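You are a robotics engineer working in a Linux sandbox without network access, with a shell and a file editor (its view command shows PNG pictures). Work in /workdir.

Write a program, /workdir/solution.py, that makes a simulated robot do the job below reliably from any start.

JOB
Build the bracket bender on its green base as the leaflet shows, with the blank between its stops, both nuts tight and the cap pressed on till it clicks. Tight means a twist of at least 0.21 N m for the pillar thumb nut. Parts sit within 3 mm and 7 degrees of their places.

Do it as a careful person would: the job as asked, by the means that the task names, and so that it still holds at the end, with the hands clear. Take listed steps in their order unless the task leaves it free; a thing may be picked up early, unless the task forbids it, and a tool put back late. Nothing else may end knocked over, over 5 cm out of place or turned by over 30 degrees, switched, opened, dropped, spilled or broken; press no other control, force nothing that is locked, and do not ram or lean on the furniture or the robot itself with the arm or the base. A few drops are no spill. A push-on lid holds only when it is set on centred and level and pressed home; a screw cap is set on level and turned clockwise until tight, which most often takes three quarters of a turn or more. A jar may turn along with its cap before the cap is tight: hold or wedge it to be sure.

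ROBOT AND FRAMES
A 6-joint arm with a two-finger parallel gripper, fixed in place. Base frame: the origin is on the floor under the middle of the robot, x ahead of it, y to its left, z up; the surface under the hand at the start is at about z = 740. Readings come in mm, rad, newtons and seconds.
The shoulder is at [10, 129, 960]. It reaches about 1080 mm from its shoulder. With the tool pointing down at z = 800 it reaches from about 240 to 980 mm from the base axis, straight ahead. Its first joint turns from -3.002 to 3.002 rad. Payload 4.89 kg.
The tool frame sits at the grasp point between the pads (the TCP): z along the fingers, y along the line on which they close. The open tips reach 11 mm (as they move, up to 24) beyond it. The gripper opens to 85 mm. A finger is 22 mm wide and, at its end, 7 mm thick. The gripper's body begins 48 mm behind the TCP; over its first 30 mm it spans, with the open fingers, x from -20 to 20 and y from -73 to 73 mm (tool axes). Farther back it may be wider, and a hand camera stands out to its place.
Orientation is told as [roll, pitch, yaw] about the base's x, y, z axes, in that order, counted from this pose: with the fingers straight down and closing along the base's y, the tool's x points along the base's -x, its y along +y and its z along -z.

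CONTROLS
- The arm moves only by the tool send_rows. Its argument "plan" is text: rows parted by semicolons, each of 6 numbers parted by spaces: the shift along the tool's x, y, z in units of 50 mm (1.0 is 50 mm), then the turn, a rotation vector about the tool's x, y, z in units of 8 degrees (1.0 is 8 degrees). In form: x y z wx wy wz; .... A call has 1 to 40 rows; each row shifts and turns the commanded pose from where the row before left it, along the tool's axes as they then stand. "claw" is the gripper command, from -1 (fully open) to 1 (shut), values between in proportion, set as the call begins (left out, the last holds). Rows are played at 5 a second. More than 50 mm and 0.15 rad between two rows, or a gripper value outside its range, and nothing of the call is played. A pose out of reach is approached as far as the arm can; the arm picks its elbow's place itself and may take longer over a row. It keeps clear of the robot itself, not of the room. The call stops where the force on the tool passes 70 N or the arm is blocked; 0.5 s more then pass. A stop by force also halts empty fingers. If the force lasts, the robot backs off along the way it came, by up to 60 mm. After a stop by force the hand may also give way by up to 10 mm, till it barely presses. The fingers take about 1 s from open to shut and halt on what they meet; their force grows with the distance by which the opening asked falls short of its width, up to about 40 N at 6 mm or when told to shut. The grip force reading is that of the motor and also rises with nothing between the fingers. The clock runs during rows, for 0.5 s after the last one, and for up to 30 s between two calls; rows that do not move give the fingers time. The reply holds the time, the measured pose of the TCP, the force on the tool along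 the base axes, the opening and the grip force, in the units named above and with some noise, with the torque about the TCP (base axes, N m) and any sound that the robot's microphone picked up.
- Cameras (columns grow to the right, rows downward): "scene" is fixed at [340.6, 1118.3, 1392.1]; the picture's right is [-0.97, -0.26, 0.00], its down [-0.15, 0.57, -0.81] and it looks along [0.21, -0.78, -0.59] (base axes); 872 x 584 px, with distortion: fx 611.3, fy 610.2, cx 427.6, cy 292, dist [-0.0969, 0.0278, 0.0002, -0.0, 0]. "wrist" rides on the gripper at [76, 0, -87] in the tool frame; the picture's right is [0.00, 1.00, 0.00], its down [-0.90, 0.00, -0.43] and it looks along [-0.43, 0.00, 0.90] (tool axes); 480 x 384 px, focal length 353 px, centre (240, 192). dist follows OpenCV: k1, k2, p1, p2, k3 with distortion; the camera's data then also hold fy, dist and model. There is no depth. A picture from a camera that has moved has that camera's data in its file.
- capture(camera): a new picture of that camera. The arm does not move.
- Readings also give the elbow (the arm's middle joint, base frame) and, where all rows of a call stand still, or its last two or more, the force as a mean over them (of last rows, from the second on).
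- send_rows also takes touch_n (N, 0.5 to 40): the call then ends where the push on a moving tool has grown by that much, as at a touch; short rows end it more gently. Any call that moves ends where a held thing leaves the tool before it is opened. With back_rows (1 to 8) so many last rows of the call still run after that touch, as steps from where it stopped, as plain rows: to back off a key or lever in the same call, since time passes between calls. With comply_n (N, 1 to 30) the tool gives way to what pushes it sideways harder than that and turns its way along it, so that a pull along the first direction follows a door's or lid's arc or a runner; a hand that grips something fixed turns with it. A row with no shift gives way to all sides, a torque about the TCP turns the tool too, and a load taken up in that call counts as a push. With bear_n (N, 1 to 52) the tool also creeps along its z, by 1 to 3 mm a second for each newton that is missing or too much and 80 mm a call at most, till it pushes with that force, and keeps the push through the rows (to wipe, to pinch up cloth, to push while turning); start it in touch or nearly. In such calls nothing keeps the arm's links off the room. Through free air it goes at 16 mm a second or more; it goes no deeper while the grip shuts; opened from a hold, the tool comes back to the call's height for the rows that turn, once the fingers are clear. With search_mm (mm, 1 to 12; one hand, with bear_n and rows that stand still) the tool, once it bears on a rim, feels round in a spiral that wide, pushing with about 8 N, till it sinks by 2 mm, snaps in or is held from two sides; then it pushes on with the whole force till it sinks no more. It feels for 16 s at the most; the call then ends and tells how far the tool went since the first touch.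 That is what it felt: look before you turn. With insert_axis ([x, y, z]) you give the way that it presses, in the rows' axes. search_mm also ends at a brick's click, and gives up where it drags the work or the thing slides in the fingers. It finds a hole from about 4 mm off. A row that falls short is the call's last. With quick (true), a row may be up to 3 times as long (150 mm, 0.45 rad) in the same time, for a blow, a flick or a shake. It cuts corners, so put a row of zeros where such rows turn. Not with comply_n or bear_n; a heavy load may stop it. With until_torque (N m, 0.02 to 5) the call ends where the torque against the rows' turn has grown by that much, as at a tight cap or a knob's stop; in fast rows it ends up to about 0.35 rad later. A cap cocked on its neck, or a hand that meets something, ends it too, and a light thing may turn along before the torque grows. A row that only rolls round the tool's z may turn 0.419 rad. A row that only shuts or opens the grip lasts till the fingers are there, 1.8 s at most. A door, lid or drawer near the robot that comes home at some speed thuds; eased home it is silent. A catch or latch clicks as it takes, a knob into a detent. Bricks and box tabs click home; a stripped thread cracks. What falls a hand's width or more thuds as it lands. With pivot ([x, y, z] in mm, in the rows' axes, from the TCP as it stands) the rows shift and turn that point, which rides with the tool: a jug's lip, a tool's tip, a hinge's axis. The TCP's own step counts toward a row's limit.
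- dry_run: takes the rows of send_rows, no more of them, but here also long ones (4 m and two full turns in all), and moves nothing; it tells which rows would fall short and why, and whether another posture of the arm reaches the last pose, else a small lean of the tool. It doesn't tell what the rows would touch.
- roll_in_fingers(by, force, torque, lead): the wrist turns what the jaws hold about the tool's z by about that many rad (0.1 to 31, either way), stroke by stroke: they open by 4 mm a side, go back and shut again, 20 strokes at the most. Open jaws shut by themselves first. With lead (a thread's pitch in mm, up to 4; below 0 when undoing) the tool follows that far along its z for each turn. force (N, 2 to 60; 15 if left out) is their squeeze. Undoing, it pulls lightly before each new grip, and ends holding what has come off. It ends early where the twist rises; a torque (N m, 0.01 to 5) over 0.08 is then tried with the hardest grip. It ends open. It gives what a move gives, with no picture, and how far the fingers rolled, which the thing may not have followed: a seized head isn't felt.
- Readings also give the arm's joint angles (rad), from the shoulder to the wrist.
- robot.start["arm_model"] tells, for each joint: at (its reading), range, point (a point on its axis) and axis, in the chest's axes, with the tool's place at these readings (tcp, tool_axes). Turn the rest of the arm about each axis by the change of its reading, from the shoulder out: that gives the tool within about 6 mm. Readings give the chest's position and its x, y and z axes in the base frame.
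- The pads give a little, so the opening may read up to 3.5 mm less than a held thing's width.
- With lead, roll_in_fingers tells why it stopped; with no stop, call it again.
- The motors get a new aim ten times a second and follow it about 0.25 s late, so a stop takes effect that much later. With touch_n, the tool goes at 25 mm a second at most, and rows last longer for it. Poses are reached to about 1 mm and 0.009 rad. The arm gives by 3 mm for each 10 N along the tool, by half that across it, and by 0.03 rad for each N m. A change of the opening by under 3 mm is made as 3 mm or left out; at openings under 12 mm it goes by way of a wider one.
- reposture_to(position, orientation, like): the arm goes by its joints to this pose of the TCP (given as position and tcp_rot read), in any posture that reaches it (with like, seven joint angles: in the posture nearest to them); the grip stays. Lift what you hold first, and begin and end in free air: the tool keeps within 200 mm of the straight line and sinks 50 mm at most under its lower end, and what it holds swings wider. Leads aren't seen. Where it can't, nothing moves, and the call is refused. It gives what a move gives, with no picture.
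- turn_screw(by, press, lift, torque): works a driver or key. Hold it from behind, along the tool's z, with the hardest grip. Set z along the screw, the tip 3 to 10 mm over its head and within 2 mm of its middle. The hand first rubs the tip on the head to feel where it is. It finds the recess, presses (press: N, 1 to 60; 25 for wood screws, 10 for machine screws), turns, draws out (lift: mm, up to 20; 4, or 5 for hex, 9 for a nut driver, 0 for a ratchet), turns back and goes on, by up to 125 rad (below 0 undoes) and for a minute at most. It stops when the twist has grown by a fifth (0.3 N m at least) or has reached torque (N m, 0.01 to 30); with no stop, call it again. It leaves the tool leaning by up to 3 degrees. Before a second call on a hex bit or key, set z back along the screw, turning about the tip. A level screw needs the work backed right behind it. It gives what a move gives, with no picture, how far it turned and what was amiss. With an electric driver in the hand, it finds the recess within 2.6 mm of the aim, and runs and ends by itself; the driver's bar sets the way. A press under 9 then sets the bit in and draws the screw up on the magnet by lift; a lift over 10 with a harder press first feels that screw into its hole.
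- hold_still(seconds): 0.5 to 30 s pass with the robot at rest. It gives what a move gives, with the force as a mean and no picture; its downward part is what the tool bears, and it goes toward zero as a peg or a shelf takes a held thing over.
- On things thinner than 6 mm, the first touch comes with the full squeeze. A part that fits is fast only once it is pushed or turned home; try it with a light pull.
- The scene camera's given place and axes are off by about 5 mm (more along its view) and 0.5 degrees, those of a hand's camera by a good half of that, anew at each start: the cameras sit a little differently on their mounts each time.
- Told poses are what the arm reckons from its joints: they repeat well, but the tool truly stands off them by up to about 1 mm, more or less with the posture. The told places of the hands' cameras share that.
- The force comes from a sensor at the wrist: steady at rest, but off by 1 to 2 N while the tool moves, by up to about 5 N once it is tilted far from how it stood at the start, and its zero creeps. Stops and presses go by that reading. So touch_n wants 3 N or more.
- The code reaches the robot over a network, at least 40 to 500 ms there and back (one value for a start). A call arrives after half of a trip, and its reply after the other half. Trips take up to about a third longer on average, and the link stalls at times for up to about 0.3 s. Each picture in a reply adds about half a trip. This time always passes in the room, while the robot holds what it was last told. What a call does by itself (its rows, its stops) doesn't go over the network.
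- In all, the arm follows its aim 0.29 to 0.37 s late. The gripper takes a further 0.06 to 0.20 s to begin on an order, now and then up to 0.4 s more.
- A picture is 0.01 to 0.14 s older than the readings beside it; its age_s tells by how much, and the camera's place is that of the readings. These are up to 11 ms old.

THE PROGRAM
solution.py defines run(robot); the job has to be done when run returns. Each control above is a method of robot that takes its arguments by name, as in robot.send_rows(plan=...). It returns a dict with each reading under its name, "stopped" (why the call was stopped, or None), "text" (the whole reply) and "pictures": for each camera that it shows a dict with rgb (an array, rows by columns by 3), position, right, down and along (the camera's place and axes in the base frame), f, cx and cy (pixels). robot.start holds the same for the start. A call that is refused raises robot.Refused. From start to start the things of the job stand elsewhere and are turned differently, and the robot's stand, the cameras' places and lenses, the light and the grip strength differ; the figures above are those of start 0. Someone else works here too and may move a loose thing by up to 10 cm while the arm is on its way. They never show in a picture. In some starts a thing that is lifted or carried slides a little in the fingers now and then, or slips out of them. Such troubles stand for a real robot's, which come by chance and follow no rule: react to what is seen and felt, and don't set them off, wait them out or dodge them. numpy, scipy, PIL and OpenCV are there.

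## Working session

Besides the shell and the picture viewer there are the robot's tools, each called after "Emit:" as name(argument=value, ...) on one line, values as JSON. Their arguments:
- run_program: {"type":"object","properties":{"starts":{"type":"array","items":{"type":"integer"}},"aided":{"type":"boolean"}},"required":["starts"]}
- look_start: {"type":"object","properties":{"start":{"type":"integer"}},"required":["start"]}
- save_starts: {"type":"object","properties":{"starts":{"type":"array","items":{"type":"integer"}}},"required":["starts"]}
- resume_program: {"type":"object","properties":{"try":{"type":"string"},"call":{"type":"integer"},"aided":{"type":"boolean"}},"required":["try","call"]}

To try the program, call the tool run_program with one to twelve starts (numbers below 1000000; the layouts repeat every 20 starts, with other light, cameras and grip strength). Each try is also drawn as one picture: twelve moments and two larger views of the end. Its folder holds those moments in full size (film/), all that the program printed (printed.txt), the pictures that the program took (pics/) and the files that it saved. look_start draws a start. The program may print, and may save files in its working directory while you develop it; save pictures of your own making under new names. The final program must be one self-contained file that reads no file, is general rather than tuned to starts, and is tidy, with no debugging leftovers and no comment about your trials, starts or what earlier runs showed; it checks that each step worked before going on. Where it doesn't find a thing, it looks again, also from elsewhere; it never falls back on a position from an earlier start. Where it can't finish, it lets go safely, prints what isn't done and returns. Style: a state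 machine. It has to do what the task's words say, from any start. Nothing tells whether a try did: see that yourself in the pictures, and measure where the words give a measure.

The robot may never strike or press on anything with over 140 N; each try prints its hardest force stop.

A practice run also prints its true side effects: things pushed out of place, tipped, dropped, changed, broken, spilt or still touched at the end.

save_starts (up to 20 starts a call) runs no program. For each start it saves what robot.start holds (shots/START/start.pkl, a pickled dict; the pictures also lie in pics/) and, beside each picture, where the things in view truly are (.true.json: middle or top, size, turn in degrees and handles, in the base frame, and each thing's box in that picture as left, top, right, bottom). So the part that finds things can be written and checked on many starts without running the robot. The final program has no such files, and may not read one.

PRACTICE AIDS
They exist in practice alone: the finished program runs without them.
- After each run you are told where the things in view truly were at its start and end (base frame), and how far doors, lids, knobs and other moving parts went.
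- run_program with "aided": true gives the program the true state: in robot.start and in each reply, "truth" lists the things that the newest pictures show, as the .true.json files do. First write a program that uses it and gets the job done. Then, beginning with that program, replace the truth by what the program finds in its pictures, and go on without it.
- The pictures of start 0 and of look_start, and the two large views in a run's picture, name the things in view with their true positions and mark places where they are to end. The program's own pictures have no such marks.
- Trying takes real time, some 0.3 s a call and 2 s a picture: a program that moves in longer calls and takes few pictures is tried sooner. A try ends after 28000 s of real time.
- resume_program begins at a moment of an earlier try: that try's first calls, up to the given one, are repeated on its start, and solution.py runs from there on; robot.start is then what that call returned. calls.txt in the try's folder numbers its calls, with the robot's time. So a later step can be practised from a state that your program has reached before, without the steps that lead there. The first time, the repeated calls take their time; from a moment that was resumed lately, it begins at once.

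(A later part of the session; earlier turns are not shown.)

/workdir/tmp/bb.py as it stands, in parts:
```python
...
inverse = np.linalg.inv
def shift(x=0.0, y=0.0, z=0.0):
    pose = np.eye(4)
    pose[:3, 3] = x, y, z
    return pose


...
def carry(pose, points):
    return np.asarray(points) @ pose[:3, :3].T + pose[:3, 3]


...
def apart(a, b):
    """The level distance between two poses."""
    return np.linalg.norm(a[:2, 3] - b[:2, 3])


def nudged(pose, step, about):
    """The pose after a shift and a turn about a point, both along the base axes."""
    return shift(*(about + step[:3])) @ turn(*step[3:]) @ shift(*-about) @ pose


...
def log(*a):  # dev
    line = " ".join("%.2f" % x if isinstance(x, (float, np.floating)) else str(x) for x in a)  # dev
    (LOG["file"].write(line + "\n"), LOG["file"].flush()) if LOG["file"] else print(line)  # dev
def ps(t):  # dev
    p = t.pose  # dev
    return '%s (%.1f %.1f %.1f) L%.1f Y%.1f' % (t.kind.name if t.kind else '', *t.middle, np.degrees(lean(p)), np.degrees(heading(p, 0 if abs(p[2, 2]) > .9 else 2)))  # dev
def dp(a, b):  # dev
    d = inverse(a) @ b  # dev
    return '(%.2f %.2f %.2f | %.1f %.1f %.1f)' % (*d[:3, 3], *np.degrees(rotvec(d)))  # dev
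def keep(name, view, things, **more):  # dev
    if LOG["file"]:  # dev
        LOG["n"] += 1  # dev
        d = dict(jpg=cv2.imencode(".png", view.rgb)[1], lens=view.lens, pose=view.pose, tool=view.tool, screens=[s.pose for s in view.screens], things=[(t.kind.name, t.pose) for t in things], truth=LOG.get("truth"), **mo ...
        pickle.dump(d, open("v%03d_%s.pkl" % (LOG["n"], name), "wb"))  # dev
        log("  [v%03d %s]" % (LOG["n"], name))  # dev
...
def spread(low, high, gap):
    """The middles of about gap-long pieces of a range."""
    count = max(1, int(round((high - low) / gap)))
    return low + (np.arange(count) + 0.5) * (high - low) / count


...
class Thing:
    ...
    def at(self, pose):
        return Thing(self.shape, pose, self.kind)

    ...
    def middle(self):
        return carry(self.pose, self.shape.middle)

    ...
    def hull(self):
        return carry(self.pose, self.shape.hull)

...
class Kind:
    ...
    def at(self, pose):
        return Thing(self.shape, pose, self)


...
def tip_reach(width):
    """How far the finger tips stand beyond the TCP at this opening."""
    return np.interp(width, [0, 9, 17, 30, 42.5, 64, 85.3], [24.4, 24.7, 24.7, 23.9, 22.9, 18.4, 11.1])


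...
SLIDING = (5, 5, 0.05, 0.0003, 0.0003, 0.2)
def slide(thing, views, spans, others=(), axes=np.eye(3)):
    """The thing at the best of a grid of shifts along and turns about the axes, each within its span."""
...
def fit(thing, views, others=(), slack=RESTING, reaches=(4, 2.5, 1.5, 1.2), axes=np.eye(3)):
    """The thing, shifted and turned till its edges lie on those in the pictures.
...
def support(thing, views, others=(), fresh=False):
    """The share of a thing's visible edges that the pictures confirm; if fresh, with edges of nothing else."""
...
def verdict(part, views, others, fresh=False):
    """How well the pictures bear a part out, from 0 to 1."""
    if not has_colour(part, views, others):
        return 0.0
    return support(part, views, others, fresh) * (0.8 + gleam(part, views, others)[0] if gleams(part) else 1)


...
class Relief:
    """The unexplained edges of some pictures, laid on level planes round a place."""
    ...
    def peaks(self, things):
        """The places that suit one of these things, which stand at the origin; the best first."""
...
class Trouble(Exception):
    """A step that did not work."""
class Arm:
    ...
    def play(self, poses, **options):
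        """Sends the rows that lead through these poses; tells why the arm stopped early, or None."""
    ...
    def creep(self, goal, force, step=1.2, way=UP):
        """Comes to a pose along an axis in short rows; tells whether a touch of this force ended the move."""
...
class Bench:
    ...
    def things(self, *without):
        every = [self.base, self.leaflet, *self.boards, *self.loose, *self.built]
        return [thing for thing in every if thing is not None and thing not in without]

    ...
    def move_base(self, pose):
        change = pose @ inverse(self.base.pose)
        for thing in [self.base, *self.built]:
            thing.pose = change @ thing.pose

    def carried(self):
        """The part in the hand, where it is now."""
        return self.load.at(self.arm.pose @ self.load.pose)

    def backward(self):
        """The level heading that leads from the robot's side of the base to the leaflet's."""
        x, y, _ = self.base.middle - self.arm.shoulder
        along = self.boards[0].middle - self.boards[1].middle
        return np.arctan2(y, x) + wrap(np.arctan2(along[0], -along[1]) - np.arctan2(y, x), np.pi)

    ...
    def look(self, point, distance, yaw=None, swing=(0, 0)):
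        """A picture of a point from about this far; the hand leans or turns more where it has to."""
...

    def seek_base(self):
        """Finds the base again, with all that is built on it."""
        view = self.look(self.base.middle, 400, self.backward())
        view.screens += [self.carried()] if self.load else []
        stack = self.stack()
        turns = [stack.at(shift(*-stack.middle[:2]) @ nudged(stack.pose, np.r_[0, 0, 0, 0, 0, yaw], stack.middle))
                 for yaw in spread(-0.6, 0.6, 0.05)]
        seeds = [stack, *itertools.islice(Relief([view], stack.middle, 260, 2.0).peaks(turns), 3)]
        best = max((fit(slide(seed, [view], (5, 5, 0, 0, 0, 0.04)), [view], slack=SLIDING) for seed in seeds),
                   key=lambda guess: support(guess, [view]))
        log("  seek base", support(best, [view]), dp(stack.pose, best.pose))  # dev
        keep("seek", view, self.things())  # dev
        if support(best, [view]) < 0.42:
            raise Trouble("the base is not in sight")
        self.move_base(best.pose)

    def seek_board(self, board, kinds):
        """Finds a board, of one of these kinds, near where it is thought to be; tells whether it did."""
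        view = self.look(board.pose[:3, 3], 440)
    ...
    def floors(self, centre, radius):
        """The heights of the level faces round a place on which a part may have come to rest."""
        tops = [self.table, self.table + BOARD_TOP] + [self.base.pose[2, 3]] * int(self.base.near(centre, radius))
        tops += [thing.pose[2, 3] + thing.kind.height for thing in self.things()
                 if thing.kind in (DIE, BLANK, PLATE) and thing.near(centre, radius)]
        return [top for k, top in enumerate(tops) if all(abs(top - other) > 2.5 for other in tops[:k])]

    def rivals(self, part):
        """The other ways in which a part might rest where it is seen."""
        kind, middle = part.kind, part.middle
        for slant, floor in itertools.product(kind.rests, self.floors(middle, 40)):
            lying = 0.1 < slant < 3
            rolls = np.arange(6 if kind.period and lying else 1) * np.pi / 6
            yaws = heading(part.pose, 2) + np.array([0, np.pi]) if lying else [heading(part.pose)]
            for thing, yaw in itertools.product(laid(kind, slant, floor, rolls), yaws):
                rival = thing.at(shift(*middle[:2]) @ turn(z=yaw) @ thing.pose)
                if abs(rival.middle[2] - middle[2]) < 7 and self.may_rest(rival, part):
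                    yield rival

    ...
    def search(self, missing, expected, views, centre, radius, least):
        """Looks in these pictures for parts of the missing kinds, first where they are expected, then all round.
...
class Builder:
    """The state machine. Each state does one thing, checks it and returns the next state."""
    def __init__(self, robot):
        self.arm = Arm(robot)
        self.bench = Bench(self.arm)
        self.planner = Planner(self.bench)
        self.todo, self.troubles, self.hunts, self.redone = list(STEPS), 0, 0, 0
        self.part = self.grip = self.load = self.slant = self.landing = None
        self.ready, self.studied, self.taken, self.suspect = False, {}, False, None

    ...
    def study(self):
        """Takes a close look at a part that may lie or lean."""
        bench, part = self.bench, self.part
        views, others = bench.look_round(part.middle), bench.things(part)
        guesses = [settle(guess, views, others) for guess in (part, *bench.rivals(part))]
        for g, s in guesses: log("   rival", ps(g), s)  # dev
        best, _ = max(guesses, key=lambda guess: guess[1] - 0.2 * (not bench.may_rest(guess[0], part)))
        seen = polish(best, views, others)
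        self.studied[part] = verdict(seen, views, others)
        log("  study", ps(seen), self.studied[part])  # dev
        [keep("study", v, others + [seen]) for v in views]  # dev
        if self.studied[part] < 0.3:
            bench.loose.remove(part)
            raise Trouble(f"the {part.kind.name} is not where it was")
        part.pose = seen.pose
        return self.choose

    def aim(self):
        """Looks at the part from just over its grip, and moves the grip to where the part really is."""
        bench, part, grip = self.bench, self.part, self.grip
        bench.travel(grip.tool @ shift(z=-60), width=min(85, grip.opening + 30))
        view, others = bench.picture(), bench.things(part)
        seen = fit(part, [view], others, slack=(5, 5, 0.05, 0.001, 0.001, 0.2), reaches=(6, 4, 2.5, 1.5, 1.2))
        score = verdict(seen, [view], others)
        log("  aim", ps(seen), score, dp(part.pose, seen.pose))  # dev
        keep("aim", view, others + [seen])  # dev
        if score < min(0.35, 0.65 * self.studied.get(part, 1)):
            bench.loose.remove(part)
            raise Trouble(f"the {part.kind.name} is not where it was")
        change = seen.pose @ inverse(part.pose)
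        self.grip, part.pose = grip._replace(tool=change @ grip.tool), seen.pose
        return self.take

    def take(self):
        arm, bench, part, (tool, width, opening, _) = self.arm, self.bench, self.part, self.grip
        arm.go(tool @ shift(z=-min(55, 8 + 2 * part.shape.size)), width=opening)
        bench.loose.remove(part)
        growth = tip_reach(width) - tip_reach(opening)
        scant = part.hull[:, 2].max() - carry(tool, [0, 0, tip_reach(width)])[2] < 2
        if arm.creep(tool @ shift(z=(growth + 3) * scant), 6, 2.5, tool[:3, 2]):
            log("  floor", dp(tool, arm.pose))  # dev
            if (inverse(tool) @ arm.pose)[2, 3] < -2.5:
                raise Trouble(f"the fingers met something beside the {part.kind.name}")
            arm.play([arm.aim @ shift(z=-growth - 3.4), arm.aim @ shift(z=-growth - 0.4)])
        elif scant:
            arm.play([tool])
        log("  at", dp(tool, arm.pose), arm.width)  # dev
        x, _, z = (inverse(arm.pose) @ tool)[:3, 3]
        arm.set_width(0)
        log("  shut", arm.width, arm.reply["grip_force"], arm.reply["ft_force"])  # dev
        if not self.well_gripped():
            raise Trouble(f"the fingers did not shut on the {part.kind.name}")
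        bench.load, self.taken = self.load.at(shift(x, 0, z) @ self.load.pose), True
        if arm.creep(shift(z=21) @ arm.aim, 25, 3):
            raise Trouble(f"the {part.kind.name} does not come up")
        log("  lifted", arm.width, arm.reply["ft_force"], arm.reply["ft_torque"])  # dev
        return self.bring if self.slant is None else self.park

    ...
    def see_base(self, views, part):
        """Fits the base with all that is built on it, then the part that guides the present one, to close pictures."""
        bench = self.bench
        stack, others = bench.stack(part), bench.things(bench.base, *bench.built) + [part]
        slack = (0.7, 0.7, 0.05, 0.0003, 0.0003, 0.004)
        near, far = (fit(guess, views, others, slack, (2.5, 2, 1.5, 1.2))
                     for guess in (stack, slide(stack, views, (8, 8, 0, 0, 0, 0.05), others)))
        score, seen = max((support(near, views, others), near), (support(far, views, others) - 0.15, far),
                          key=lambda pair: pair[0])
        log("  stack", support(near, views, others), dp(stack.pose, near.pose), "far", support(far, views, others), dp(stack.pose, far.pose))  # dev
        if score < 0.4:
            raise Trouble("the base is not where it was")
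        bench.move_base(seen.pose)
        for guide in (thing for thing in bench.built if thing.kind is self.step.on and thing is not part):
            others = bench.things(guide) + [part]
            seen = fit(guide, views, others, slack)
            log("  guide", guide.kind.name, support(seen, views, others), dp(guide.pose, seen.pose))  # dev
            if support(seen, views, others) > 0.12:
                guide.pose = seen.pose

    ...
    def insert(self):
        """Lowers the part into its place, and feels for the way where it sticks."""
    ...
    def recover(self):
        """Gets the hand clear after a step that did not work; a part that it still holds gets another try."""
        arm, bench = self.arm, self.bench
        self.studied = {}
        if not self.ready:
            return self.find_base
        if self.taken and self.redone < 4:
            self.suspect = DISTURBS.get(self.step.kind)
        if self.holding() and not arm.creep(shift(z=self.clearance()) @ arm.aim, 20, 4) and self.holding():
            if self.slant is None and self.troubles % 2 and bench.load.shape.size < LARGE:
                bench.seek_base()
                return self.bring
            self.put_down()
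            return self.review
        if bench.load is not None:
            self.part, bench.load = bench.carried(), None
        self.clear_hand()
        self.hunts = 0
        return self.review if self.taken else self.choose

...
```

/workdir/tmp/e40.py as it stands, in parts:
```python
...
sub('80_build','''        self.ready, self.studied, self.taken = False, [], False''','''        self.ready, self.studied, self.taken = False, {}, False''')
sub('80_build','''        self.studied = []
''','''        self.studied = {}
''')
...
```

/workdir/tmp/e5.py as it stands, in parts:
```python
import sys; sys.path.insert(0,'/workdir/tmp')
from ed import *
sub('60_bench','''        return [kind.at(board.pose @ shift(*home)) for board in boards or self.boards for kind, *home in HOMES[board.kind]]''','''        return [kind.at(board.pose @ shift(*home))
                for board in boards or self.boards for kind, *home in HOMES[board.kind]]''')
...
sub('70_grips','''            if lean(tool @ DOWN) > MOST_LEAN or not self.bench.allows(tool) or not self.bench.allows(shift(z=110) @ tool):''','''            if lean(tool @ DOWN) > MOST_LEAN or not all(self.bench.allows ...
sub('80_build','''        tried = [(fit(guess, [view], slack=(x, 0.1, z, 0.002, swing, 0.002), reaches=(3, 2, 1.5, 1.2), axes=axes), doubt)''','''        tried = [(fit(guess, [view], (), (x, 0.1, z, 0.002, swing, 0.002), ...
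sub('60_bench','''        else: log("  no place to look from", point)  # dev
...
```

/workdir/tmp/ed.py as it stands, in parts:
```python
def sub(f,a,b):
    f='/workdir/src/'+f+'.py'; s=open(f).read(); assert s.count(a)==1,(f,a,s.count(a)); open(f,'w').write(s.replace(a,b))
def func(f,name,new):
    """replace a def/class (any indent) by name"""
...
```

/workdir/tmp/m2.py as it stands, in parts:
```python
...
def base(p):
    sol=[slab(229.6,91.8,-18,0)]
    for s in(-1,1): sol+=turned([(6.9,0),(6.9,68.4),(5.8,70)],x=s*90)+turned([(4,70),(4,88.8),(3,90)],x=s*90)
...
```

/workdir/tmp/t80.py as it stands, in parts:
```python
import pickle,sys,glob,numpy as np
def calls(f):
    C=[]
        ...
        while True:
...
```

```bash
cd /workdir && n=$(grep -n "seek base 0.[12]" runs/019_start93/log.txt | head -1 | cut -d: -f1); sed -n "$((n-12)),$((n+3))p" runs/019_start93/log.txt | cut -c1-170; cat tmp/ed.py; cat tmp/harness_drop.py; cat src/05_dev.py
```

```text
  load   0.31 [-0.01 -0.08  0.  ] [-0.01  0.    0.  ] 56.10
  load * 0.39 [ 0.01 -0.03  1.92] [-0.02 -0.08  0.01] 56.10
  load   0.39 [ 0.03 -0.01  4.39] [-0.03 -3.05  0.02] 56.10
  [v054 load]
  stack 0.75 (-0.27 -0.19 -0.01 | 0.0 -0.0 -0.0) far 0.74 (-0.22 -0.22 -0.01 | 0.0 -0.0 0.1)
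INSERT t=379 cpu=59 call=175 die 0
  start False (-0.38 -0.10 0.23 | -0.1 -0.0 0.3)
  bottom True [ 0.26 -0.22 15.56] 0.00 [-0.1, 0.9, -2.6]
  bear [2.9, -2.5, 4.6] {'stopped': None, 'the tool went since the first touch': [-1.8, -0.3, -1.3]}
  SEARCH [-2.19 -0.01 12.65]
TROUBLE the die does not go in
RECOVER t=403 cpu=59 call=180 die 0
  seek base 0.28 (-240.11 -189.61 0.48 | 0.1 -0.0 30.4)
  [v055 seek]
TROUBLE the base is not in sight
RECOVER t=411 cpu=59 call=183 die 0
def sub(f,a,b):
    f='/workdir/src/'+f+'.py'; s=open(f).read(); assert s.count(a)==1,(f,a,s.count(a)); open(f,'w').write(s.replace(a,b))
def func(f,name,new):
    """replace a def/class (any indent) by name"""
    import re
    f='/workdir/src/'+f+'.py'; L=open(f).read().split('\n')
    idx=[i for i,l in enumerate(L) if re.match(r'\s*(def|class) %s\b'%name,l)]; assert len(idx)==1,(f,name,idx)
    i=idx[0]; ind=len(L[i])-len(L[i].lstrip()); j=i+1
    while j<len(L) and (not L[j].strip() or len(L[j])-len(L[j].lstrip())>ind): j+=1
    while not L[j-1].strip(): j-=1
    open(f,'w').write('\n'.join(L[:i]+(new.strip('\n').split('\n') if new.strip() else [])+L[j:]))


# ---- practice harness: lets go of parts in transit to exercise the recovery
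RNG, DROPPED = [], set()
CHANCE = {DOWEL: .5, DIE: .7, STOP: .5, BLANK: .3, SEAT: .15, SPRING: .5, PLATE: .8, BUSH: .5, PUNCH: .8, WASHER: .15, NUT: .5, CAP: .7}
SKIP = {DIE: (DIE, STOP, BLANK), SEAT: (SEAT, SPRING, PLATE, BUSH, PUNCH, CAP), SPRING: (SPRING, PLATE, BUSH, PUNCH, CAP), PLATE: (PLATE, BUSH, PUNCH, CAP), PUNCH: (PUNCH, CAP), WASHER: (WASHER, NUT)}
_bring, _give_up, _hunt, _audit = Builder.bring, Builder.give_up, Builder.hunt, Builder.audit
def bring(self):
    bench, arm, step = self.bench, self.arm, self.step
    if not RNG: RNG.append(np.random.default_rng(int(abs(bench.boards[0].pose).sum() * 1000)))
    rng = RNG[0]
    if step not in DROPPED:
        DROPPED.add(step)
        landing = self.planner.fitting(bench.load, self.grip.width, step)
        if landing and rng.uniform() < CHANCE[step.kind]:
            goal = shift(z=step.entry - step.z + 15) @ landing[0]
            poses = arm.route([*bench.stations(arm.aim, goal, arm.width), goal])
            k = int(rng.integers(1, max(2, len(poses) - 2)))
            a = rng.uniform(0, 6.28); tilt = turn(*np.array([np.cos(a), np.sin(a), 0]) * rng.uniform(0, .1 if step.kind.shape.size > 45 else .35) * (rng.uniform() < .5))
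            if min(bench.room(p @ tilt, 85) for p in poses[k - 1:k + 3]) < 9 or poses[k - 1][2, 3] < bench.table + 130: tilt = np.eye(4)
            rest = [p @ tilt for p in poses[k:min(k + 4, len(poses) - 1)]] or [poses[k - 1]]
            if not arm.play(arm.route(poses[:k - 1] + [poses[k - 1] @ tilt])):
                log("FORCED", step.kind.name, k, len(poses), arm.pose[:3, 3], np.degrees(rotvec(tilt)))
                arm.play(arm.route(rest), **claw(min(85, arm.width + 16))); arm.play([arm.aim] * 2, **claw(min(85, self.grip.width + 16))); arm.set_width(0)
            raise Trouble("test drop")
    return _bring(self)
def hunt(self):
    return self.give_up if self.hunts >= 7 else _hunt(self)
def audit(self):
    if len(self.bench.built) + len(self.todo) == len(STEPS): return _audit(self)
    self.suspect = None
    return self.choose
def give_up(self):
    if not self.todo or not self.ready: return _give_up(self)
    step = self.step
    log("SKIPPED", step.kind.name); print("SKIPPED", step.kind.name)
    try:
        if self.holding(): self.set_aside()
        self.clear_hand()
    except Trouble: pass
    self.bench.load = None
    self.todo = [s for s in self.todo[1:] if s.kind not in SKIP.get(step.kind, ())]
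    self.part, self.taken, self.troubles, self.hunts, self.suspect = None, False, 0, 0, None
    return self.choose
Builder.bring, Builder.give_up, Builder.hunt, Builder.audit = bring, give_up, hunt, audit
import os, time, pickle, traceback  # dev
np.set_printoptions(precision=2, suppress=True, linewidth=200)  # dev
LOG = {"file": None, "n": 0, "calls": 0}  # dev
def log(*a):  # dev
    line = " ".join("%.2f" % x if isinstance(x, (float, np.floating)) else str(x) for x in a)  # dev
    (LOG["file"].write(line + "\n"), LOG["file"].flush()) if LOG["file"] else print(line)  # dev
def ps(t):  # dev
    p = t.pose  # dev
    return '%s (%.1f %.1f %.1f) L%.1f Y%.1f' % (t.kind.name if t.kind else '', *t.middle, np.degrees(lean(p)), np.degrees(heading(p, 0 if abs(p[2, 2]) > .9 else 2)))  # dev
def dp(a, b):  # dev
    d = inverse(a) @ b  # dev
    return '(%.2f %.2f %.2f | %.1f %.1f %.1f)' % (*d[:3, 3], *np.degrees(rotvec(d)))  # dev
def keep(name, view, things, **more):  # dev
    if LOG["file"]:  # dev
        LOG["n"] += 1  # dev
        d = dict(jpg=cv2.imencode(".png", view.rgb)[1], lens=view.lens, pose=view.pose, tool=view.tool, screens=[s.pose for s in view.screens], things=[(t.kind.name, t.pose) for t in things], truth=LOG.get("truth"), **more)  # dev
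        pickle.dump(d, open("v%03d_%s.pkl" % (LOG["n"], name), "wb"))  # dev
        log("  [v%03d %s]" % (LOG["n"], name))  # dev
def plain(x):  # dev
    if isinstance(x, Thing): return ("T", x.kind.name, x.pose, id(x))  # dev
    if isinstance(x, Kind): return ("K", x.name)  # dev
    if isinstance(x, Grip): return ("G", tuple(x))  # dev
    if isinstance(x, Step): return ("S", STEPS.index(x))  # dev
    if isinstance(x, list): return ("L", [plain(v) for v in x])  # dev
    if isinstance(x, dict): return ("D", [(plain(k), v) for k, v in x.items()])  # dev
    return ("V", x)  # dev
def unplain(x, memo):  # dev
    kinds = {k.name: k for k in globals().values() if isinstance(k, Kind)}  # dev
    if x[0] == "T": return memo.setdefault(x[3], kinds[x[1]].at(shift(*x[2][:3, 3]) @ turn(*rotvec(x[2]))))  # dev
    if x[0] == "K": return kinds[x[1]]  # dev
    if x[0] == "G": return Grip(*x[1])  # dev
    if x[0] == "S": return STEPS[x[1]]  # dev
    if x[0] == "L": return [unplain(v, memo) for v in x[1]]  # dev
    if x[0] == "D": return {unplain(k, memo): v for k, v in x[1]}  # dev
    return x[1]  # dev
def snapshot(builder, state):  # dev
    skip = ("robot", "arm", "bench", "planner")  # dev
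    d = [{k: plain(v) for k, v in vars(o).items() if k not in skip} for o in (builder, builder.bench)] + [{"offset": plain(builder.arm.offset), "bias": plain(builder.arm.bias)}]  # dev
    with open("states.pkl", "ab") as f: pickle.dump((LOG["calls"], state.__name__, d), f)  # dev
def restore(robot):  # dev
    LOG["file"] = open("log.txt", "w")  # dev
    for name in ("send_rows", "capture", "dry_run", "roll_in_fingers", "hold_still"):  # dev
        def counted(f=getattr(robot, name), name=name, **k):  # dev
            LOG["calls"] += 1  # dev
            r = f(**k)  # dev
            if name == "capture": LOG["truth"] = r.get("truth")  # dev
            with open("calls.pkl", "ab") as out: pickle.dump((LOG["calls"], name, k, {a: (b if a != "pictures" else {c: {e: g for e, g in d.items() if e != "rgb"} for c, d in b.items()}) for a, b in r.items() if a != "truth"}), out)  # dev
            if name != "capture" and name != "dry_run":  # dev
                with open("replies.txt", "a") as out: out.write("%d %s %s\n   %s\n" % (LOG["calls"], name, {a: (b if a != "plan" else b.count(";") + 1) for a, b in k.items()}, r["text"].split("truth")[0].replace("\n", " | ")[:900]))  # dev
            return r  # dev
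        setattr(robot, name, counted)  # dev
    if RESUME:  # dev
        def fits(folder, call):  # dev
            with open("/workdir/runs/%s/calls.pkl" % folder, "rb") as f:  # dev
                C = [pickle.load(f) for _ in range(call)]  # dev
            return np.linalg.norm(np.subtract([c[3]["position"] for c in C if "position" in c[3]][-1], robot.start["position"]))  # dev
        folder, call, name = min(RESUME, key=lambda r: fits(*r[:2]))  # dev
        first = pickle.load(open("/workdir/runs/%s/first.pkl" % folder, "rb"))  # dev
        for k in first: robot.start.setdefault(k, first[k])  # dev
        with open("/workdir/runs/%s/states.pkl" % folder, "rb") as f:  # dev
            while True:  # dev
                n, state, d = pickle.load(f)  # dev
                if n == call and state == name: break  # dev
        builder, memo = Builder(robot), {}  # dev
        LOG["calls"] = call  # dev
        for o, dd in zip((builder, builder.bench, builder.arm), d):  # dev
            for k, v in dd.items(): setattr(o, k, unplain(v, memo))  # dev
        builder.arm.aim = builder.arm.pose  # dev
        if isinstance(builder.studied, list): builder.studied = {k: 0.7 for k in builder.studied}  # dev
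    pickle.dump({k: v for k, v in robot.start.items() if k != "pictures"}, open("first.pkl", "wb"))  # dev
    if RESUME: return builder, getattr(builder, name)  # dev
RESUME = None  # dev
```

```bash
cd /workdir && cat > tmp/e60.py <<'E'
import sys; sys.path.insert(0,'/workdir/tmp')
from ed import *
func('60_bench','seek_base','''
    def seek_base(self):
        """Finds the base again, with all that is built on it; one that has not moved may be largely hidden."""
        stack = self.stack()
        turns = [stack.at(shift(*-stack.middle[:2]) @ nudged(stack.pose, np.r_[0, 0, 0, 0, 0, yaw], stack.middle))
                 for yaw in spread(-0.6, 0.6, 0.05)]
        for side in (0, -0.9, 0.9):
            view = self.look(self.base.middle, 400, self.backward() + side)
            view.screens += [self.carried()] if self.load else []
            seeds = [stack, *itertools.islice(Relief([view], stack.middle, 260, 2.0).peaks(turns), 3)]
            best = max((fit(slide(seed, [view], (5, 5, 0, 0, 0, 0.04)), [view], slack=SLIDING) for seed in seeds),
                       key=lambda guess: support(guess, [view]))
            log("  seek base", support(best, [view]), dp(stack.pose, best.pose))  # dev
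            keep("seek", view, self.things())  # dev
            if support(best, [view]) > (0.27 if apart(best.pose, stack.pose) < 5 else 0.37):
                return self.move_base(best.pose)
        raise Trouble("the base is not in sight")
''')
sub('60_bench','''    def rivals(self, part):''','''    def raised(self, part):
        """The part, lifted onto a floor in which it seems to have sunk a little."""
        depths = np.array(self.floors(part.middle, 40)) - part.hull[:, 2].min()
        return part.at(shift(z=depths[depths < 2.5].max(initial=0)) @ part.pose)

    def rivals(self, part):''')
sub('80_build','''        self.ready, self.studied, self.taken, self.suspect = False, {}, False, None''','''        self.ready, self.studied, self.taken, self.suspect = False, [], False, None''')
sub('80_build','''        self.studied = {}
''','''        self.studied = []
''')
sub('80_build','''        self.studied[part] = verdict(seen, views, others)
        log("  study", ps(seen), self.studied[part])  # dev
''','''        log("  study", ps(seen), verdict(seen, views, others))  # dev
''')
sub('80_build','''        if self.studied[part] < 0.3:
''','''        if verdict(seen, views, others) < 0.3:
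''')
sub('80_build','''        part.pose = seen.pose
        return self.choose
''','''        part.pose = bench.raised(seen).pose
        self.studied.append(part)
        return self.choose
''')
sub('80_build','''        score = verdict(seen, [view], others)
        log("  aim", ps(seen), score, dp(part.pose, seen.pose))  # dev
''','''        log("  aim", ps(seen), verdict(seen, [view], others), dp(part.pose, seen.pose))  # dev
''')
sub('80_build','''        if score < min(0.35, 0.65 * self.studied.get(part, 1)):
''','''        if support(seen, [view], others) < 0.15 if part in self.studied else verdict(seen, [view], others) < 0.35:
''')
sub('80_build','''        scant = part.hull[:, 2].max() - carry(tool, [0, 0, tip_reach(width)])[2] < 2
        if arm.creep(tool @ shift(z=(growth + 3) * scant), 6, 2.5, tool[:3, 2]):
            log("  floor", dp(tool, arm.pose))  # dev
            if (inverse(tool) @ arm.pose)[2, 3] < -2.5:
                raise Trouble(f"the fingers met something beside the {part.kind.name}")
            arm.play([arm.aim @ shift(z=-growth - 3.4), arm.aim @ shift(z=-growth - 0.4)])
        elif scant:
            arm.play([tool])
''','''        thin = part.hull[:, 2].max() - carry(tool, [0, 0, tip_reach(width)])[2] < 3.3  # the tips graze its floor
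        if arm.creep(tool @ shift(z=(growth + 7) * thin), 6, 2.5, tool[:3, 2]):
            log("  floor", dp(tool, arm.pose), arm.reply["ft_force"])  # dev
            if (inverse(tool) @ arm.pose)[2, 3] < -2.5:
                raise Trouble(f"the fingers met something beside the {part.kind.name}")
            arm.play([arm.aim @ shift(z=(1.5 if thin else -0.4) - growth - up) for up in (3, 0)])
        elif thin:
            arm.play([tool])
''')
sub('80_build','''        score, seen = max((support(near, views, others), near), (support(far, views, others) - 0.15, far),
                          key=lambda pair: pair[0])
''','''        score = support(near, views, others)
        seen = far if support(far, views, others) > score + (0.15 if score > 0.42 else 0.03) else near
''')
sub('80_build','''        if score < 0.4:
            raise Trouble("the base is not where it was")''','''        if support(seen, views, others) < 0.38:
            raise Trouble("the base is not where it was")''')
sub('05_dev','''if isinstance(builder.studied, list): builder.studied = {k: 0.7 for k in builder.studied}''','''builder.studied = list(builder.studied)''')
E
python tmp/e60.py && grep -n "STUDY.*blank\|plan blank\|TROUBLE" runs/021_start218/log.txt | head -20; grep -n "STUDY.*blank\|plan blank" runs/021_start210/log.txt | head; cat build.sh
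```

```text
64:TROUBLE test drop
184:TROUBLE test drop
253:TROUBLE test drop
364:  plan blank (701.2 101.1 761.5) L0.0 Y-89.5 slant None open 68 room 12.00 lean 0.00 0.03 short 0.00 load [ 0.    0.   15.24]
368:TROUBLE the blank is not where it was
386:STUDY t=822 cpu=75 call=345 blank 0
393:  plan blank (839.1 47.4 740.6) L0.0 Y177.4 slant 0.00 open 68 room 4.60 lean 0.00 0.33 short 0.00 load [-7.    0.   21.32]
397:TROUBLE the blank is not where it was
414:STUDY t=879 cpu=81 call=374 blank 0
421:  plan blank (828.2 -173.4 742.0) L0.0 Y177.6 slant None open 68 room 7.00 lean 0.00 0.03 short 0.00 load [ 0.    0.   19.92]
428:TROUBLE the fingers did not shut on the blank
445:STUDY t=950 cpu=92 call=406 blank 0
452:TROUBLE there is no room to grip the blank
469:STUDY t=1004 cpu=103 call=431 blank 0
476:  plan blank (825.7 -223.9 741.8) L0.0 Y178.1 slant None open 68 room 3.27 lean 0.00 0.03 short 1.00 load [ 0.   -0.   20.13]
483:TROUBLE the fingers did not shut on the blank
500:STUDY t=1081 cpu=119 call=464 blank 0
507:TROUBLE there is no room to grip the blank
524:STUDY t=1137 cpu=132 call=489 blank 0
531:  plan blank (825.8 -224.4 741.8) L0.0 Y177.9 slant None open 68 room 2.85 lean 0.00 0.03 short 1.00 load [ 0.  -0.  20.1]
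1303:  plan blank (415.3 569.3 761.6) L0.0 Y-46.4 slant None open 68 room 12.00 lean 0.00 0.24 short 0.00 load [-0.    0.   15.24]
1321:STUDY t=2827 cpu=515 call=1105 blank 0
1328:  plan blank (399.1 643.8 750.2) L0.0 Y138.0 slant None open 68 room 10.80 lean 0.00 0.24 short 0.50 load [ 0.    0.   20.59]
1351:STUDY t=2882 cpu=521 call=1133 blank 0
1358:  plan blank (399.5 644.1 750.3) L0.0 Y138.0 slant None open 68 room 10.80 lean 0.00 0.24 short 1.00 load [ 0.    0.   20.34]
1382:STUDY t=2938 cpu=527 call=1161 blank 0
1389:  plan blank (400.0 644.6 749.9) L0.0 Y138.2 slant None open 68 room 10.80 lean 0.00 0.24 short 0.50 load [ 0.    0.   20.81]
1412:STUDY t=2993 cpu=533 call=1189 blank 0
1419:  plan blank (400.0 645.5 750.3) L0.0 Y138.4 slant None open 68 room 10.80 lean 0.00 0.24 short 0.50 load [-0.    0.   20.49]
1443:STUDY t=3049 cpu=539 call=1217 blank 0
#!/bin/bash
# ./build.sh [dev ["[(folder, call, state), ...]"] | final]
cd /workdir; cat src/[0-9]*.py > tmp/bb.py
if [ "$1" = dev ]; then cp tmp/bb.py solution.py; if [ -n "$2" ]; then sed -i "s/^RESUME = None/RESUME = $2/" solution.py; fi; fi
if [ "$1" = final ]; then grep -v '# dev$' tmp/bb.py > tmp/final.py; fi
```

```bash
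cd /workdir && cat > src/90_harness.py <<'E'


_tick = Builder.tick_off
def tick_off(self, part):
    _tick(self, part); print("TICKED")
Builder.tick_off = tick_off
_rec = Builder.recover
N = [0]
def recover(self):
    N[0] += 1
    return _rec(self) if N[0] < 3 else None
Builder.recover = recover
E
./build.sh dev "[('024_start311',496,'study'),('021_start218',374,'study')]"; cp src/90_harness.py tmp/harness_one.py; rm src/90_harness.py; python tmp/lint.py
```

```text
(no output)
```

Emit:
resume_program(try="024_start311", call=496)

```text
start 311: the program ran to its end; ended at 1286 s after 24 calls; force stops 0; side effects: none; picture: runs/025_start311/film.png
truly, at the start (base frame, mm): bender base middle [610.0, 357.0, 794.0], turned -10.0 degrees; channel die middle [673.0, 557.0, 761.0], turned -94.0 degrees; scribed bracket blank middle [606.0, 562.0, 762.0], turned -94.0 degrees; punch plate middle [672.0, 50.0, 763.0], turned -90.0 degrees; forming punch middle [547.0, 196.0, 767.0], turned -100.0 degrees; steel dowel middle [658.0, 645.0, 764.0], turned 127.0 degrees; blank stop middle [530.0, 539.0, 763.0], turned -94.0 degrees; spring seat middle [556.0, 712.0, 759.0], turned -94.0 degrees; urethane spring middle [505.0, 715.0, 771.0], turned -178.0 degrees; guide bush middle [526.0, 64.0, 759.0], turned -90.0 degrees; pillar washer middle [526.0, 8.0, 759.0], turned -90.0 degrees; steel dowel middle [593.0, 664.0, 764.0], turned -12.0 degrees; blank stop middle [544.0, 473.0, 744.0], turned 175.0 degrees; spring seat middle [552.0, 660.0, 759.0], turned -94.0 degrees; urethane spring middle [694.0, 713.0, 771.0], turned 110.0 degrees; guide bush middle [598.0, 64.0, 759.0], turned -90.0 degrees
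truly, at the end (base frame, mm): bender base middle [610.0, 357.0, 794.0], turned -10.0 degrees; channel die middle [609.0, 357.0, 770.0], turned 170.0 degrees; scribed bracket blank middle [609.0, 358.0, 783.0], turned 171.0 degrees; punch plate middle [609.0, 357.0, 814.0], turned -10.0 degrees; forming punch middle [609.0, 358.0, 815.0], turned -10.0 degrees; spring seat middle [521.0, 372.0, 760.0], turned -126.0 degrees; guide bush middle [521.0, 373.0, 818.0], turned -64.0 degrees; pillar washer middle [521.0, 373.0, 830.0], turned -41.0 degrees; guide bush middle [698.0, 342.0, 818.0], turned -66.0 degrees; pillar washer middle [698.0, 342.0, 830.0], turned -55.0 degrees; die parts board middle [611.0, 610.0, 752.0], turned -94.0 degrees; bender leaflet middle [850.0, 303.0, 873.0], turned -89.0 degrees; punch parts board middle [600.0, 50.0, 752.0], turned -90.0 degrees
TICKED
```

Emit:
resume_program(try="021_start218", call=374)

```text
start 218: the program ran to its end; ended at 1048 s after 80 calls; force stops 0; side effects: none; picture: runs/026_start218/film.png
truly, at the start (base frame, mm): bender base middle [685.0, -195.0, 794.0], turned -2.0 degrees; channel die middle [768.0, 101.0, 761.0], turned -90.0 degrees; scribed bracket blank middle [700.0, 101.0, 762.0], turned -90.0 degrees; punch plate middle [772.0, -400.0, 763.0], turned -90.0 degrees; forming punch middle [671.0, -295.0, 776.0], turned -94.0 degrees; steel dowel middle [749.0, 283.0, 755.0], turned 129.0 degrees; blank stop middle [613.0, 89.0, 762.0], turned 54.0 degrees; spring seat middle [639.0, 246.0, 759.0], turned -90.0 degrees; urethane spring middle [709.0, 234.0, 771.0], turned -90.0 degrees; guide bush middle [626.0, -386.0, 759.0], turned -90.0 degrees;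 pillar washer middle [626.0, -442.0, 759.0], turned -90.0 degrees; steel dowel middle [802.0, 260.0, 764.0], turned 74.0 degrees; blank stop middle [627.0, 42.0, 763.0], turned -90.0 degrees; spring seat middle [640.0, 194.0, 759.0], turned -90.0 degrees; urethane spring middle [769.0, 234.0, 771.0], turned -90.0 degrees; guide bush middle [698.0, -386.0, 759.0], turned -90.0 degrees
truly, at the end (base frame, mm): bender base middle [685.0, -195.0, 794.0], turned -2.0 degrees; channel die middle [686.0, -194.0, 770.0], turned -3.0 degrees; scribed bracket blank middle [804.0, 260.0, 764.0], turned 121.0 degrees; punch plate middle [772.0, -400.0, 763.0], turned -90.0 degrees; forming punch middle [671.0, -295.0, 776.0], turned -94.0 degrees; blank stop middle [747.0, -197.0, 784.0], turned 30.0 degrees; spring seat middle [639.0, 246.0, 759.0], turned -90.0 degrees; urethane spring middle [709.0, 234.0, 771.0], turned -90.0 degrees; guide bush middle [626.0, -386.0, 759.0], turned -90.0 degrees; pillar washer middle [626.0, -442.0, 759.0], turned -90.0 degrees; spring seat middle [640.0, 194.0, 759.0], turned -90.0 degrees; urethane spring middle [769.0, 234.0, 771.0], turned -90.0 degrees; guide bush middle [698.0, -386.0, 759.0], turned -90.0 degrees; pillar washer middle [698.0, -442.0, 759.0], turned -90.0 degrees; striking cap middle [612.0, -293.0, 760.0], turned 114.0 degrees; pillar thumb nut middle [611.0, -486.0, 757.0], turned -2.0 degrees
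take: the fingers did not shut on the blank
take: the fingers did not shut on the blank
take: the fingers did not shut on the blank
```

```bash
cd /workdir && grep -v "\[v\|rival\|polish" runs/025_start311/log.txt | cut -c1-170 | head -24; echo; grep -v "\[v\|rival\|polish" runs/026_start218/log.txt | cut -c1-170 | grep -v "^CHOOSE\|board\|^RECOV" | head -50
```

```text
STUDY t=1235 cpu=2 call=496 washer 90.00
  study washer (369.7 364.6 739.9) L0.0 Y31.7 0.83
CHOOSE t=1249 cpu=2 call=502 washer 90.00
  plan washer (369.7 364.6 741.5) L0.0 Y31.7 slant None open 42 room 10.80 lean 0.00 0.31 short 0.00 load [ 0.    0.   24.82]
AIM t=1249 cpu=2 call=503 washer 90.00
  aim washer (369.8 364.1 741.5) L0.0 Y31.7 0.82 (-0.18 -0.47 -0.00 | -0.0 0.0 0.0)
TAKE t=1255 cpu=2 call=506 washer 90.00
  floor (-0.26 -0.34 3.57 | 0.3 -0.1 -0.3) [-0.2, 0.9, 0.5]
  at (-0.20 -0.42 3.57 | 0.3 -0.1 -0.3) 42.50
  shut 28.10 34.10 [-1.7, 1.0, 6.1]
  lifted 28.10 [-0.4, 1.2, -0.7] [-0.19, -0.04, -0.01]
BRING t=1268 cpu=2 call=511 washer 90.00
  load   0.53 [0.22 0.03 0.  ] [-0.  0.  0.] 28.10
  load * 0.71 [-0.    0.04  1.43] [-0.   -0.01  0.  ] 28.10
  load   0.71 [-0.    0.03  1.42] [-0.   -0.36  0.  ] 28.10
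  stack 0.60 (-0.13 0.64 -0.00 | -0.0 -0.0 -0.2) far 0.71 (-0.17 1.71 0.00 | -0.0 -0.0 -0.3)
INSERT t=1272 cpu=3 call=513 washer 90.00
  start False (0.25 0.22 0.70 | 0.1 -0.0 -0.1)
  bottom False [-0.43 -0.44  0.6 ] 0.84 [-0.3, 0.9, 0.1]
RELEASE t=1281 cpu=3 call=516 washer 90.00
CHECK t=1284 cpu=3 call=518 washer 90.00
  stack 0.64 (0.20 0.46 -0.01 | 0.0 -0.0 0.0) far 0.68 (0.39 1.01 -0.02 | -0.0 -0.0 -0.3)
  check washer 0.80 (0.47 -0.03 -0.11 | -0.0 0.0 -0.0) off 0.47 raised 0.84 (0.53 -0.13 -0.51 | -1.0 -0.2 0.0) -0.25

STUDY t=879 cpu=1 call=374 blank 0
  study blank (828.1 -173.5 742.1) L0.0 Y177.5 0.42
  plan blank (828.1 -173.5 743.4) L0.0 Y177.5 slant None open 68 room 7.00 lean 0.00 0.03 short 2.50 load [ 0.    0.   18.54]
AIM t=888 cpu=2 call=381 blank 0
  aim blank (827.2 -173.4 743.4) L0.0 Y177.6 0.35 (0.91 -0.07 -0.00 | -0.0 -0.0 0.2)
TAKE t=894 cpu=2 call=384 blank 0
  at (-0.18 -0.15 0.22 | -0.1 -0.2 -0.1) 68.40
  shut 0.00 18.50 [0.9, 2.5, 3.5]
TROUBLE the fingers did not shut on the blank
HUNT t=908 cpu=2 call=389 blank 0
  doubtful [(0.38, 'blank (837.2 47.0 742.9) L3.8 Y179.0'), (0.34, 'blank (815.3 -222.9 782.0) L0.0 Y177.5'), (0.33, 'blank (815.3 -223.1 782.5) L0.0 Y178.1'), (0.32, 'bl
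 close look at blank (837.2 47.0 742.9) L3.8 Y179.0
  found blank (837.6 47.1 742.9) L3.8 Y178.9 0.44
STUDY t=952 cpu=12 call=407 blank 0
  study blank (839.1 48.1 740.5) L0.0 Y177.7 0.61
  plan blank (839.1 48.1 740.6) L0.0 Y177.7 slant 0.00 open 68 room 4.45 lean 0.00 0.33 short 0.00 load [-7.   -0.   21.29]
AIM t=961 cpu=13 call=414 blank 0
  aim blank (839.2 48.0 740.6) L0.0 Y177.7 0.29 (-0.01 0.07 -0.00 | 0.0 -0.0 0.0)
TAKE t=968 cpu=13 call=417 blank 0
  floor (0.32 0.14 5.29 | 0.1 -0.1 0.2) [0.2, -0.3, 0.7]
  at (0.22 0.34 3.28 | 0.2 -0.1 0.2) 68.40
  shut 0.00 18.70 [-1.2, 1.5, 10.9]
TROUBLE the fingers did not shut on the blank
HUNT t=984 cpu=13 call=423 blank 0
  doubtful [(0.41, 'blank (828.5 -174.0 742.2) L0.0 Y178.0'), (0.38, 'blank (628.2 45.9 748.6) L0.0 Y178.6'), (0.37, 'blank (628.1 46.1 748.8) L0.0 Y177.7'), (0.31, 'blan
 close look at blank (828.5 -174.0 742.2) L0.0 Y178.0
  found blank (828.2 -174.0 742.0) L0.0 Y177.6 0.39
STUDY t=1021 cpu=17 call=441 blank 0
  study blank (828.1 -174.0 742.0) L0.0 Y177.7 0.42
  plan blank (828.1 -174.0 743.5) L0.0 Y177.7 slant None open 68 room 7.00 lean 0.00 0.03 short 1.50 load [ 0.   -0.   18.42]
AIM t=1031 cpu=18 call=448 blank 0
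  aim blank (827.1 -173.8 743.5) L0.0 Y177.4 0.38 (1.01 -0.24 -0.00 | -0.0 -0.0 -0.2)
TAKE t=1037 cpu=18 call=451 blank 0
  at (-0.36 0.08 0.14 | 0.4 -0.1 0.0) 68.40
  shut 0.00 18.90 [0.4, 3.4, 3.2]
TROUBLE the fingers did not shut on the blank
```

```bash
cd /workdir
for r in 018 019 020 024; do python tmp/fd.py $r 2>/dev/null | cut -c1-190; done | head -60
```

```text
plate 1 60:536
bush 1 60:1011
dowel 2 61:81/pp 64:61
stop 2 67:139 76:250/ShppDhpp
blank 1 76:499/hhhWhAAAAAAAAAAA
nut 2 62:473 76:718
plate 2 72:339 83:309
bush 2 76:473 85:445/Sh
punch 1 67:433/hhhhhhhhhh
bush 3 76:524/ppppppppDhppDhpp 93:439 99:414
dowel 1 80:242/WhRhShp
stop 2 84:129 91:198/p
plate 1 84:433/RhRhRhRhRhRhRhRhRhRhRhRhR
nut 2 91:566/h 91:740/NDhNNNNNNNNN
spring 1 99:247/p
dowel 1 300:173/hppWhp
plate 1 300:690
bush 1 300:768
nut 4 304:575/NWhDh 309:493 309:574/NhWh 316:641
stop 3 311:223/Whp 314:198 316:174/Shp
```

```bash
cd /workdir && cat > tmp/dr.py <<'E'
import glob,re,sys,pickle
sys.path.insert(0,'tmp')
from t80 import calls
import numpy as np
for f in sorted(glob.glob('runs/0[12]*_*/log.txt')):
    if f[5:8] not in sys.argv[1:]: continue
    try: C=calls(f[:-8])
    except Exception as e: continue
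    L=open(f).read().split('\n'); heads=[(int(re.search(r'call=(\d+)',l)[1]),l) for l in L if re.match(r'[A-Z_]+ t=',l)]
    prev=None; tshut=None
    for n,name,k,r in C:
        if 'position' not in r: continue
        if k.get('claw')==1.0 and r['width']>1: tshut=r['time_s']; w0=r['width']; g=r['grip_force']
        if 'left the tool' in (r.get('stopped') or ''):
            h=[l for c,l in heads if c<n][-1]
            print(f[5:17],h.split()[0],' '.join(h.split()[4:]),'call',n,'row',re.search(r'row (\d+)',r['stopped'])[1],'/',k.get('plan','').count(';')+1,'dt %.0f'%(r['time_s']-tshut),'w0',w0,'wprev',prev['width'],'g',g,'z',prev['position'][2],'->',r['position'][2],'dxy %.0f'%np.linalg.norm(np.subtract(r['position'],prev['position'])[:2]),r.get('heard'))
        prev=r
E
python tmp/dr.py 017 018 019 020 024
```

```text
017_start69/ BRING spring 90.00 call 220 row 17 / 31 dt 6 w0 25.7 wprev 25.4 g 20.2 z 786.7 -> 913.3 dxy 227 thud
017_start76/ BRING die 0 call 95 row 5 / 19 dt 4 w0 56.1 wprev 56.1 g 35.4 z 799.4 -> 957.4 dxy 35 None
017_start76/ RECOVER stop 61.40 call 243 row 2 / 2 dt 195 w0 8.1 wprev 0.0 g 36.1 z 781.0 -> 819.8 dxy 17 None
017_start76/ INSERT stop 61.40 call 277 row 5 / 5 dt 19 w0 6.0 wprev 6.0 g 34.1 z 809.2 -> 804.6 dxy 1 None
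018_start60/ TAKE dowel 40.00 call 120 row 7 / 7 dt 2 w0 7.6 wprev 7.6 g 35.8 z 767.0 -> 787.2 dxy 0 None
018_start60/ BRING plate 0 call 435 row 32 / 36 dt 10 w0 54.0 wprev 54.0 g 35.1 z 803.1 -> 889.8 dxy 282 thud
018_start60/ BRING bush 90.00 call 754 row 7 / 18 dt 5 w0 30.0 wprev 30.0 g 35.9 z 806.2 -> 905.3 dxy 133 None
018_start61/ BRING dowel 40.00 call 72 row 19 / 21 dt 6 w0 7.9 wprev 7.9 g 40.3 z 810.9 -> 814.3 dxy 361 None
018_start64/ BRING dowel -40.00 call 57 row 4 / 20 dt 4 w0 8.0 wprev 8.0 g 31.1 z 811.4 -> 903.2 dxy 14 None
018_start67/ BRING stop -61.40 call 111 row 7 / 18 dt 5 w0 7.5 wprev 7.5 g 40.5 z 809.9 -> 902.7 dxy 106 thud
018_start76/ RECOVER stop 61.40 call 210 row 2 / 2 dt 52 w0 8.1 wprev 0.0 g 35.4 z 780.0 -> 821.6 dxy 1 None
018_start76/ TAKE stop 61.40 call 235 row 1 / 1 dt 101 w0 8.1 wprev 21.3 g 35.4 z 776.7 -> 780.2 dxy 0 None
018_start76/ PARK stop 61.40 call 283 row 6 / 23 dt 4 w0 7.5 wprev 7.5 g 35.3 z 788.7 -> 902.8 dxy 7 thud
018_start76/ RECOVER blank 0 call 413 row 2 / 2 dt 96 w0 54.0 wprev 0.0 g 35.7 z 812.3 -> 844.0 dxy 29 None
019_start62/ BRING nut -90.00 call 343 row 6 / 20 dt 4 w0 27.5 wprev 27.5 g 43.3 z 799.4 -> 904.6 dxy 101 thud
019_start72/ BRING plate 0 call 256 row 19 / 36 dt 7 w0 54.0 wprev 54.0 g 26.0 z 802.7 -> 992.4 dxy 168 None
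019_start76/ BRING bush -90.00 call 363 row 4 / 14 dt 4 w0 29.7 wprev 29.7 g 36.0 z 806.0 -> 905.9 dxy 30 None
019_start76/ BRING nut -90.00 call 533 row 6 / 17 dt 4 w0 27.6 wprev 27.6 g 35.7 z 799.5 -> 905.1 dxy 102 thud
019_start83/ BRING plate 0 call 230 row 5 / 26 dt 4 w0 53.9 wprev 53.9 g 40.4 z 801.8 -> 971.2 dxy 1 thud
019_start83/ TAKE bush 90.00 call 291 row 7 / 7 dt 2 w0 29.9 wprev 29.9 g 40.4 z 784.6 -> 805.4 dxy 0 None
019_start85/ BRING bush 90.00 call 373 row 4 / 17 dt 4 w0 30.0 wprev 30.0 g 35.7 z 807.2 -> 906.1 dxy 24 None
020_start67/ BRING punch 0 call 334 row 11 / 14 dt 5 w0 43.9 wprev 43.9 g 40.3 z 826.3 -> 894.3 dxy 182 None
020_start76/ BRING bush 90.00 call 411 row 13 / 15 dt 6 w0 29.1 wprev 29.1 g 35.8 z 798.4 -> 899.7 dxy 220 None
020_start76/ PARK bush 90.00 call 596 row 5 / 16 dt 4 w0 28.8 wprev 28.8 g 35.9 z 785.4 -> 905.6 dxy 1 None
020_start76/ PARK bush 90.00 call 655 row 5 / 6 dt 9 w0 30.0 wprev 30.0 g 35.4 z 783.2 -> 784.7 dxy 0 None
020_start80/ RECOVER dowel 40.00 call 257 row 2 / 2 dt 242 w0 8.0 wprev 0.0 g 21.1 z 771.2 -> 812.2 dxy 1 None
020_start84/ BRING stop -61.40 call 109 row 8 / 15 dt 4 w0 8.0 wprev 8.0 g 22.8 z 810.7 -> 902.2 dxy 150 thud
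020_start84/ BRING plate 0 call 346 row 17 / 24 dt 6 w0 54.0 wprev 54.0 g 23.3 z 802.6 -> 965.4 dxy 259 None
020_start91/ PARK stop 61.40 call 159 row 7 / 27 dt 4 w0 7.6 wprev 7.6 g 32.0 z 786.7 -> 902.6 dxy 8 thud
020_start91/ BRING nut -90.00 call 437 row 12 / 20 dt 5 w0 27.5 wprev 27.5 g 32.2 z 799.2 -> 905.4 dxy 297 thud
020_start91/ RECOVER nut 90.00 call 607 row 6 / 13 dt 19 w0 27.2 wprev 27.2 g 31.7 z 888.7 -> 890.3 dxy 152 thud
020_start91/ RECOVER nut 90.00 call 646 row 6 / 13 dt 19 w0 28.1 wprev 28.1 g 31.8 z 889.2 -> 890.0 dxy 151 None
020_start93/ BRING bush -90.00 call 393 row 6 / 16 dt 4 w0 29.9 wprev 29.9 g 22.1 z 807.0 -> 906.3 dxy 92 None
020_start99/ PARK spring -90.00 call 197 row 4 / 24 dt 4 w0 24.8 wprev 24.8 g 30.6 z 821.4 -> 913.1 dxy 35 None
020_start99/ BRING bush -90.00 call 336 row 5 / 14 dt 4 w0 29.6 wprev 29.6 g 30.1 z 805.4 -> 904.7 dxy 74 thud
024_start300 PARK dowel 40.00 call 153 row 6 / 25 dt 5 w0 7.7 wprev 7.7 g 21.6 z 789.0 -> 904.1 dxy 47 thud
024_start300 BRING plate 0 call 580 row 10 / 36 dt 6 w0 54.1 wprev 54.1 g 21.8 z 803.5 -> 992.4 dxy 51 thud
024_start300 BRING bush -90.00 call 650 row 3 / 13 dt 4 w0 29.2 wprev 29.2 g 21.7 z 805.1 -> 901.7 dxy 1 None
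024_start304 TAKE nut 90.00 call 406 row 7 / 7 dt 3 w0 27.3 wprev 27.3 g 44.8 z 778.3 -> 799.5 dxy 0 None
024_start304 BRING nut 90.00 call 441 row 5 / 19 dt 5 w0 27.3 wprev 27.3 g 45.1 z 799.8 -> 905.4 dxy 70 None
024_start304 BRING nut 90.00 call 521 row 6 / 19 dt 5 w0 28.1 wprev 27.7 g 44.8 z 799.4 -> 904.9 dxy 80 None
024_start309 BRING nut -90.00 call 374 row 6 / 17 dt 4 w0 27.2 wprev 27.2 g 41.8 z 800.1 -> 905.7 dxy 80 thud
024_start309 PARK nut 90.00 call 435 row 27 / 32 dt 8 w0 27.5 wprev 27.5 g 41.8 z 796.9 -> 822.7 dxy 430 thud
024_start311 TAKE stop 61.40 call 155 row 1 / 1 dt 53 w0 8.1 wprev 21.1 g 33.7 z 767.5 -> 771.5 dxy 0 None
024_start311 PARK stop 61.40 call 190 row 7 / 22 dt 5 w0 7.8 wprev 7.8 g 33.5 z 788.2 -> 903.6 dxy 61 thud
024_start311 TAKE washer 90.00 call 538 row 1 / 1 dt 111 w0 27.4 wprev 42.2 g 33.3 z 765.6 -> 767.6 dxy 0 None
024_start314 BRING stop -61.40 call 172 row 4 / 17 dt 4 w0 7.6 wprev 7.6 g 35.3 z 810.9 -> 904.1 dxy 31 None
024_start314 INSERT plate 0 call 405 row 15 / 38 dt 19 w0 54.0 wprev 54.0 g 34.4 z 879.8 -> 863.5 dxy 2 None
024_start315 INSERT plate 0 call 301 row 19 / 38 dt 17 w0 54.0 wprev 54.0 g 26.1 z 879.2 -> 857.2 dxy 0 None
024_start316 PARK stop 61.40 call 139 row 6 / 6 dt 9 w0 7.6 wprev 7.6 g 21.3 z 786.1 -> 786.8 dxy 1 None
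024_start316 BRING nut -90.00 call 499 row 7 / 17 dt 5 w0 27.4 wprev 27.4 g 22.0 z 799.6 -> 905.6 dxy 128 None
```

```bash
cd /workdir && ls src && ./build.sh dev && python tmp/lint.py; grep -n "^RESUME" solution.py; grep -c harness solution.py; python -c "import ast;ast.parse(open('solution.py').read())"
```

```text
00_head.py
05_dev.py
10_shapes.py
20_kit.py
30_view.py
40_find.py
50_arm.py
60_bench.py
70_grips.py
80_build.py
152:RESUME = None  # dev
0
```

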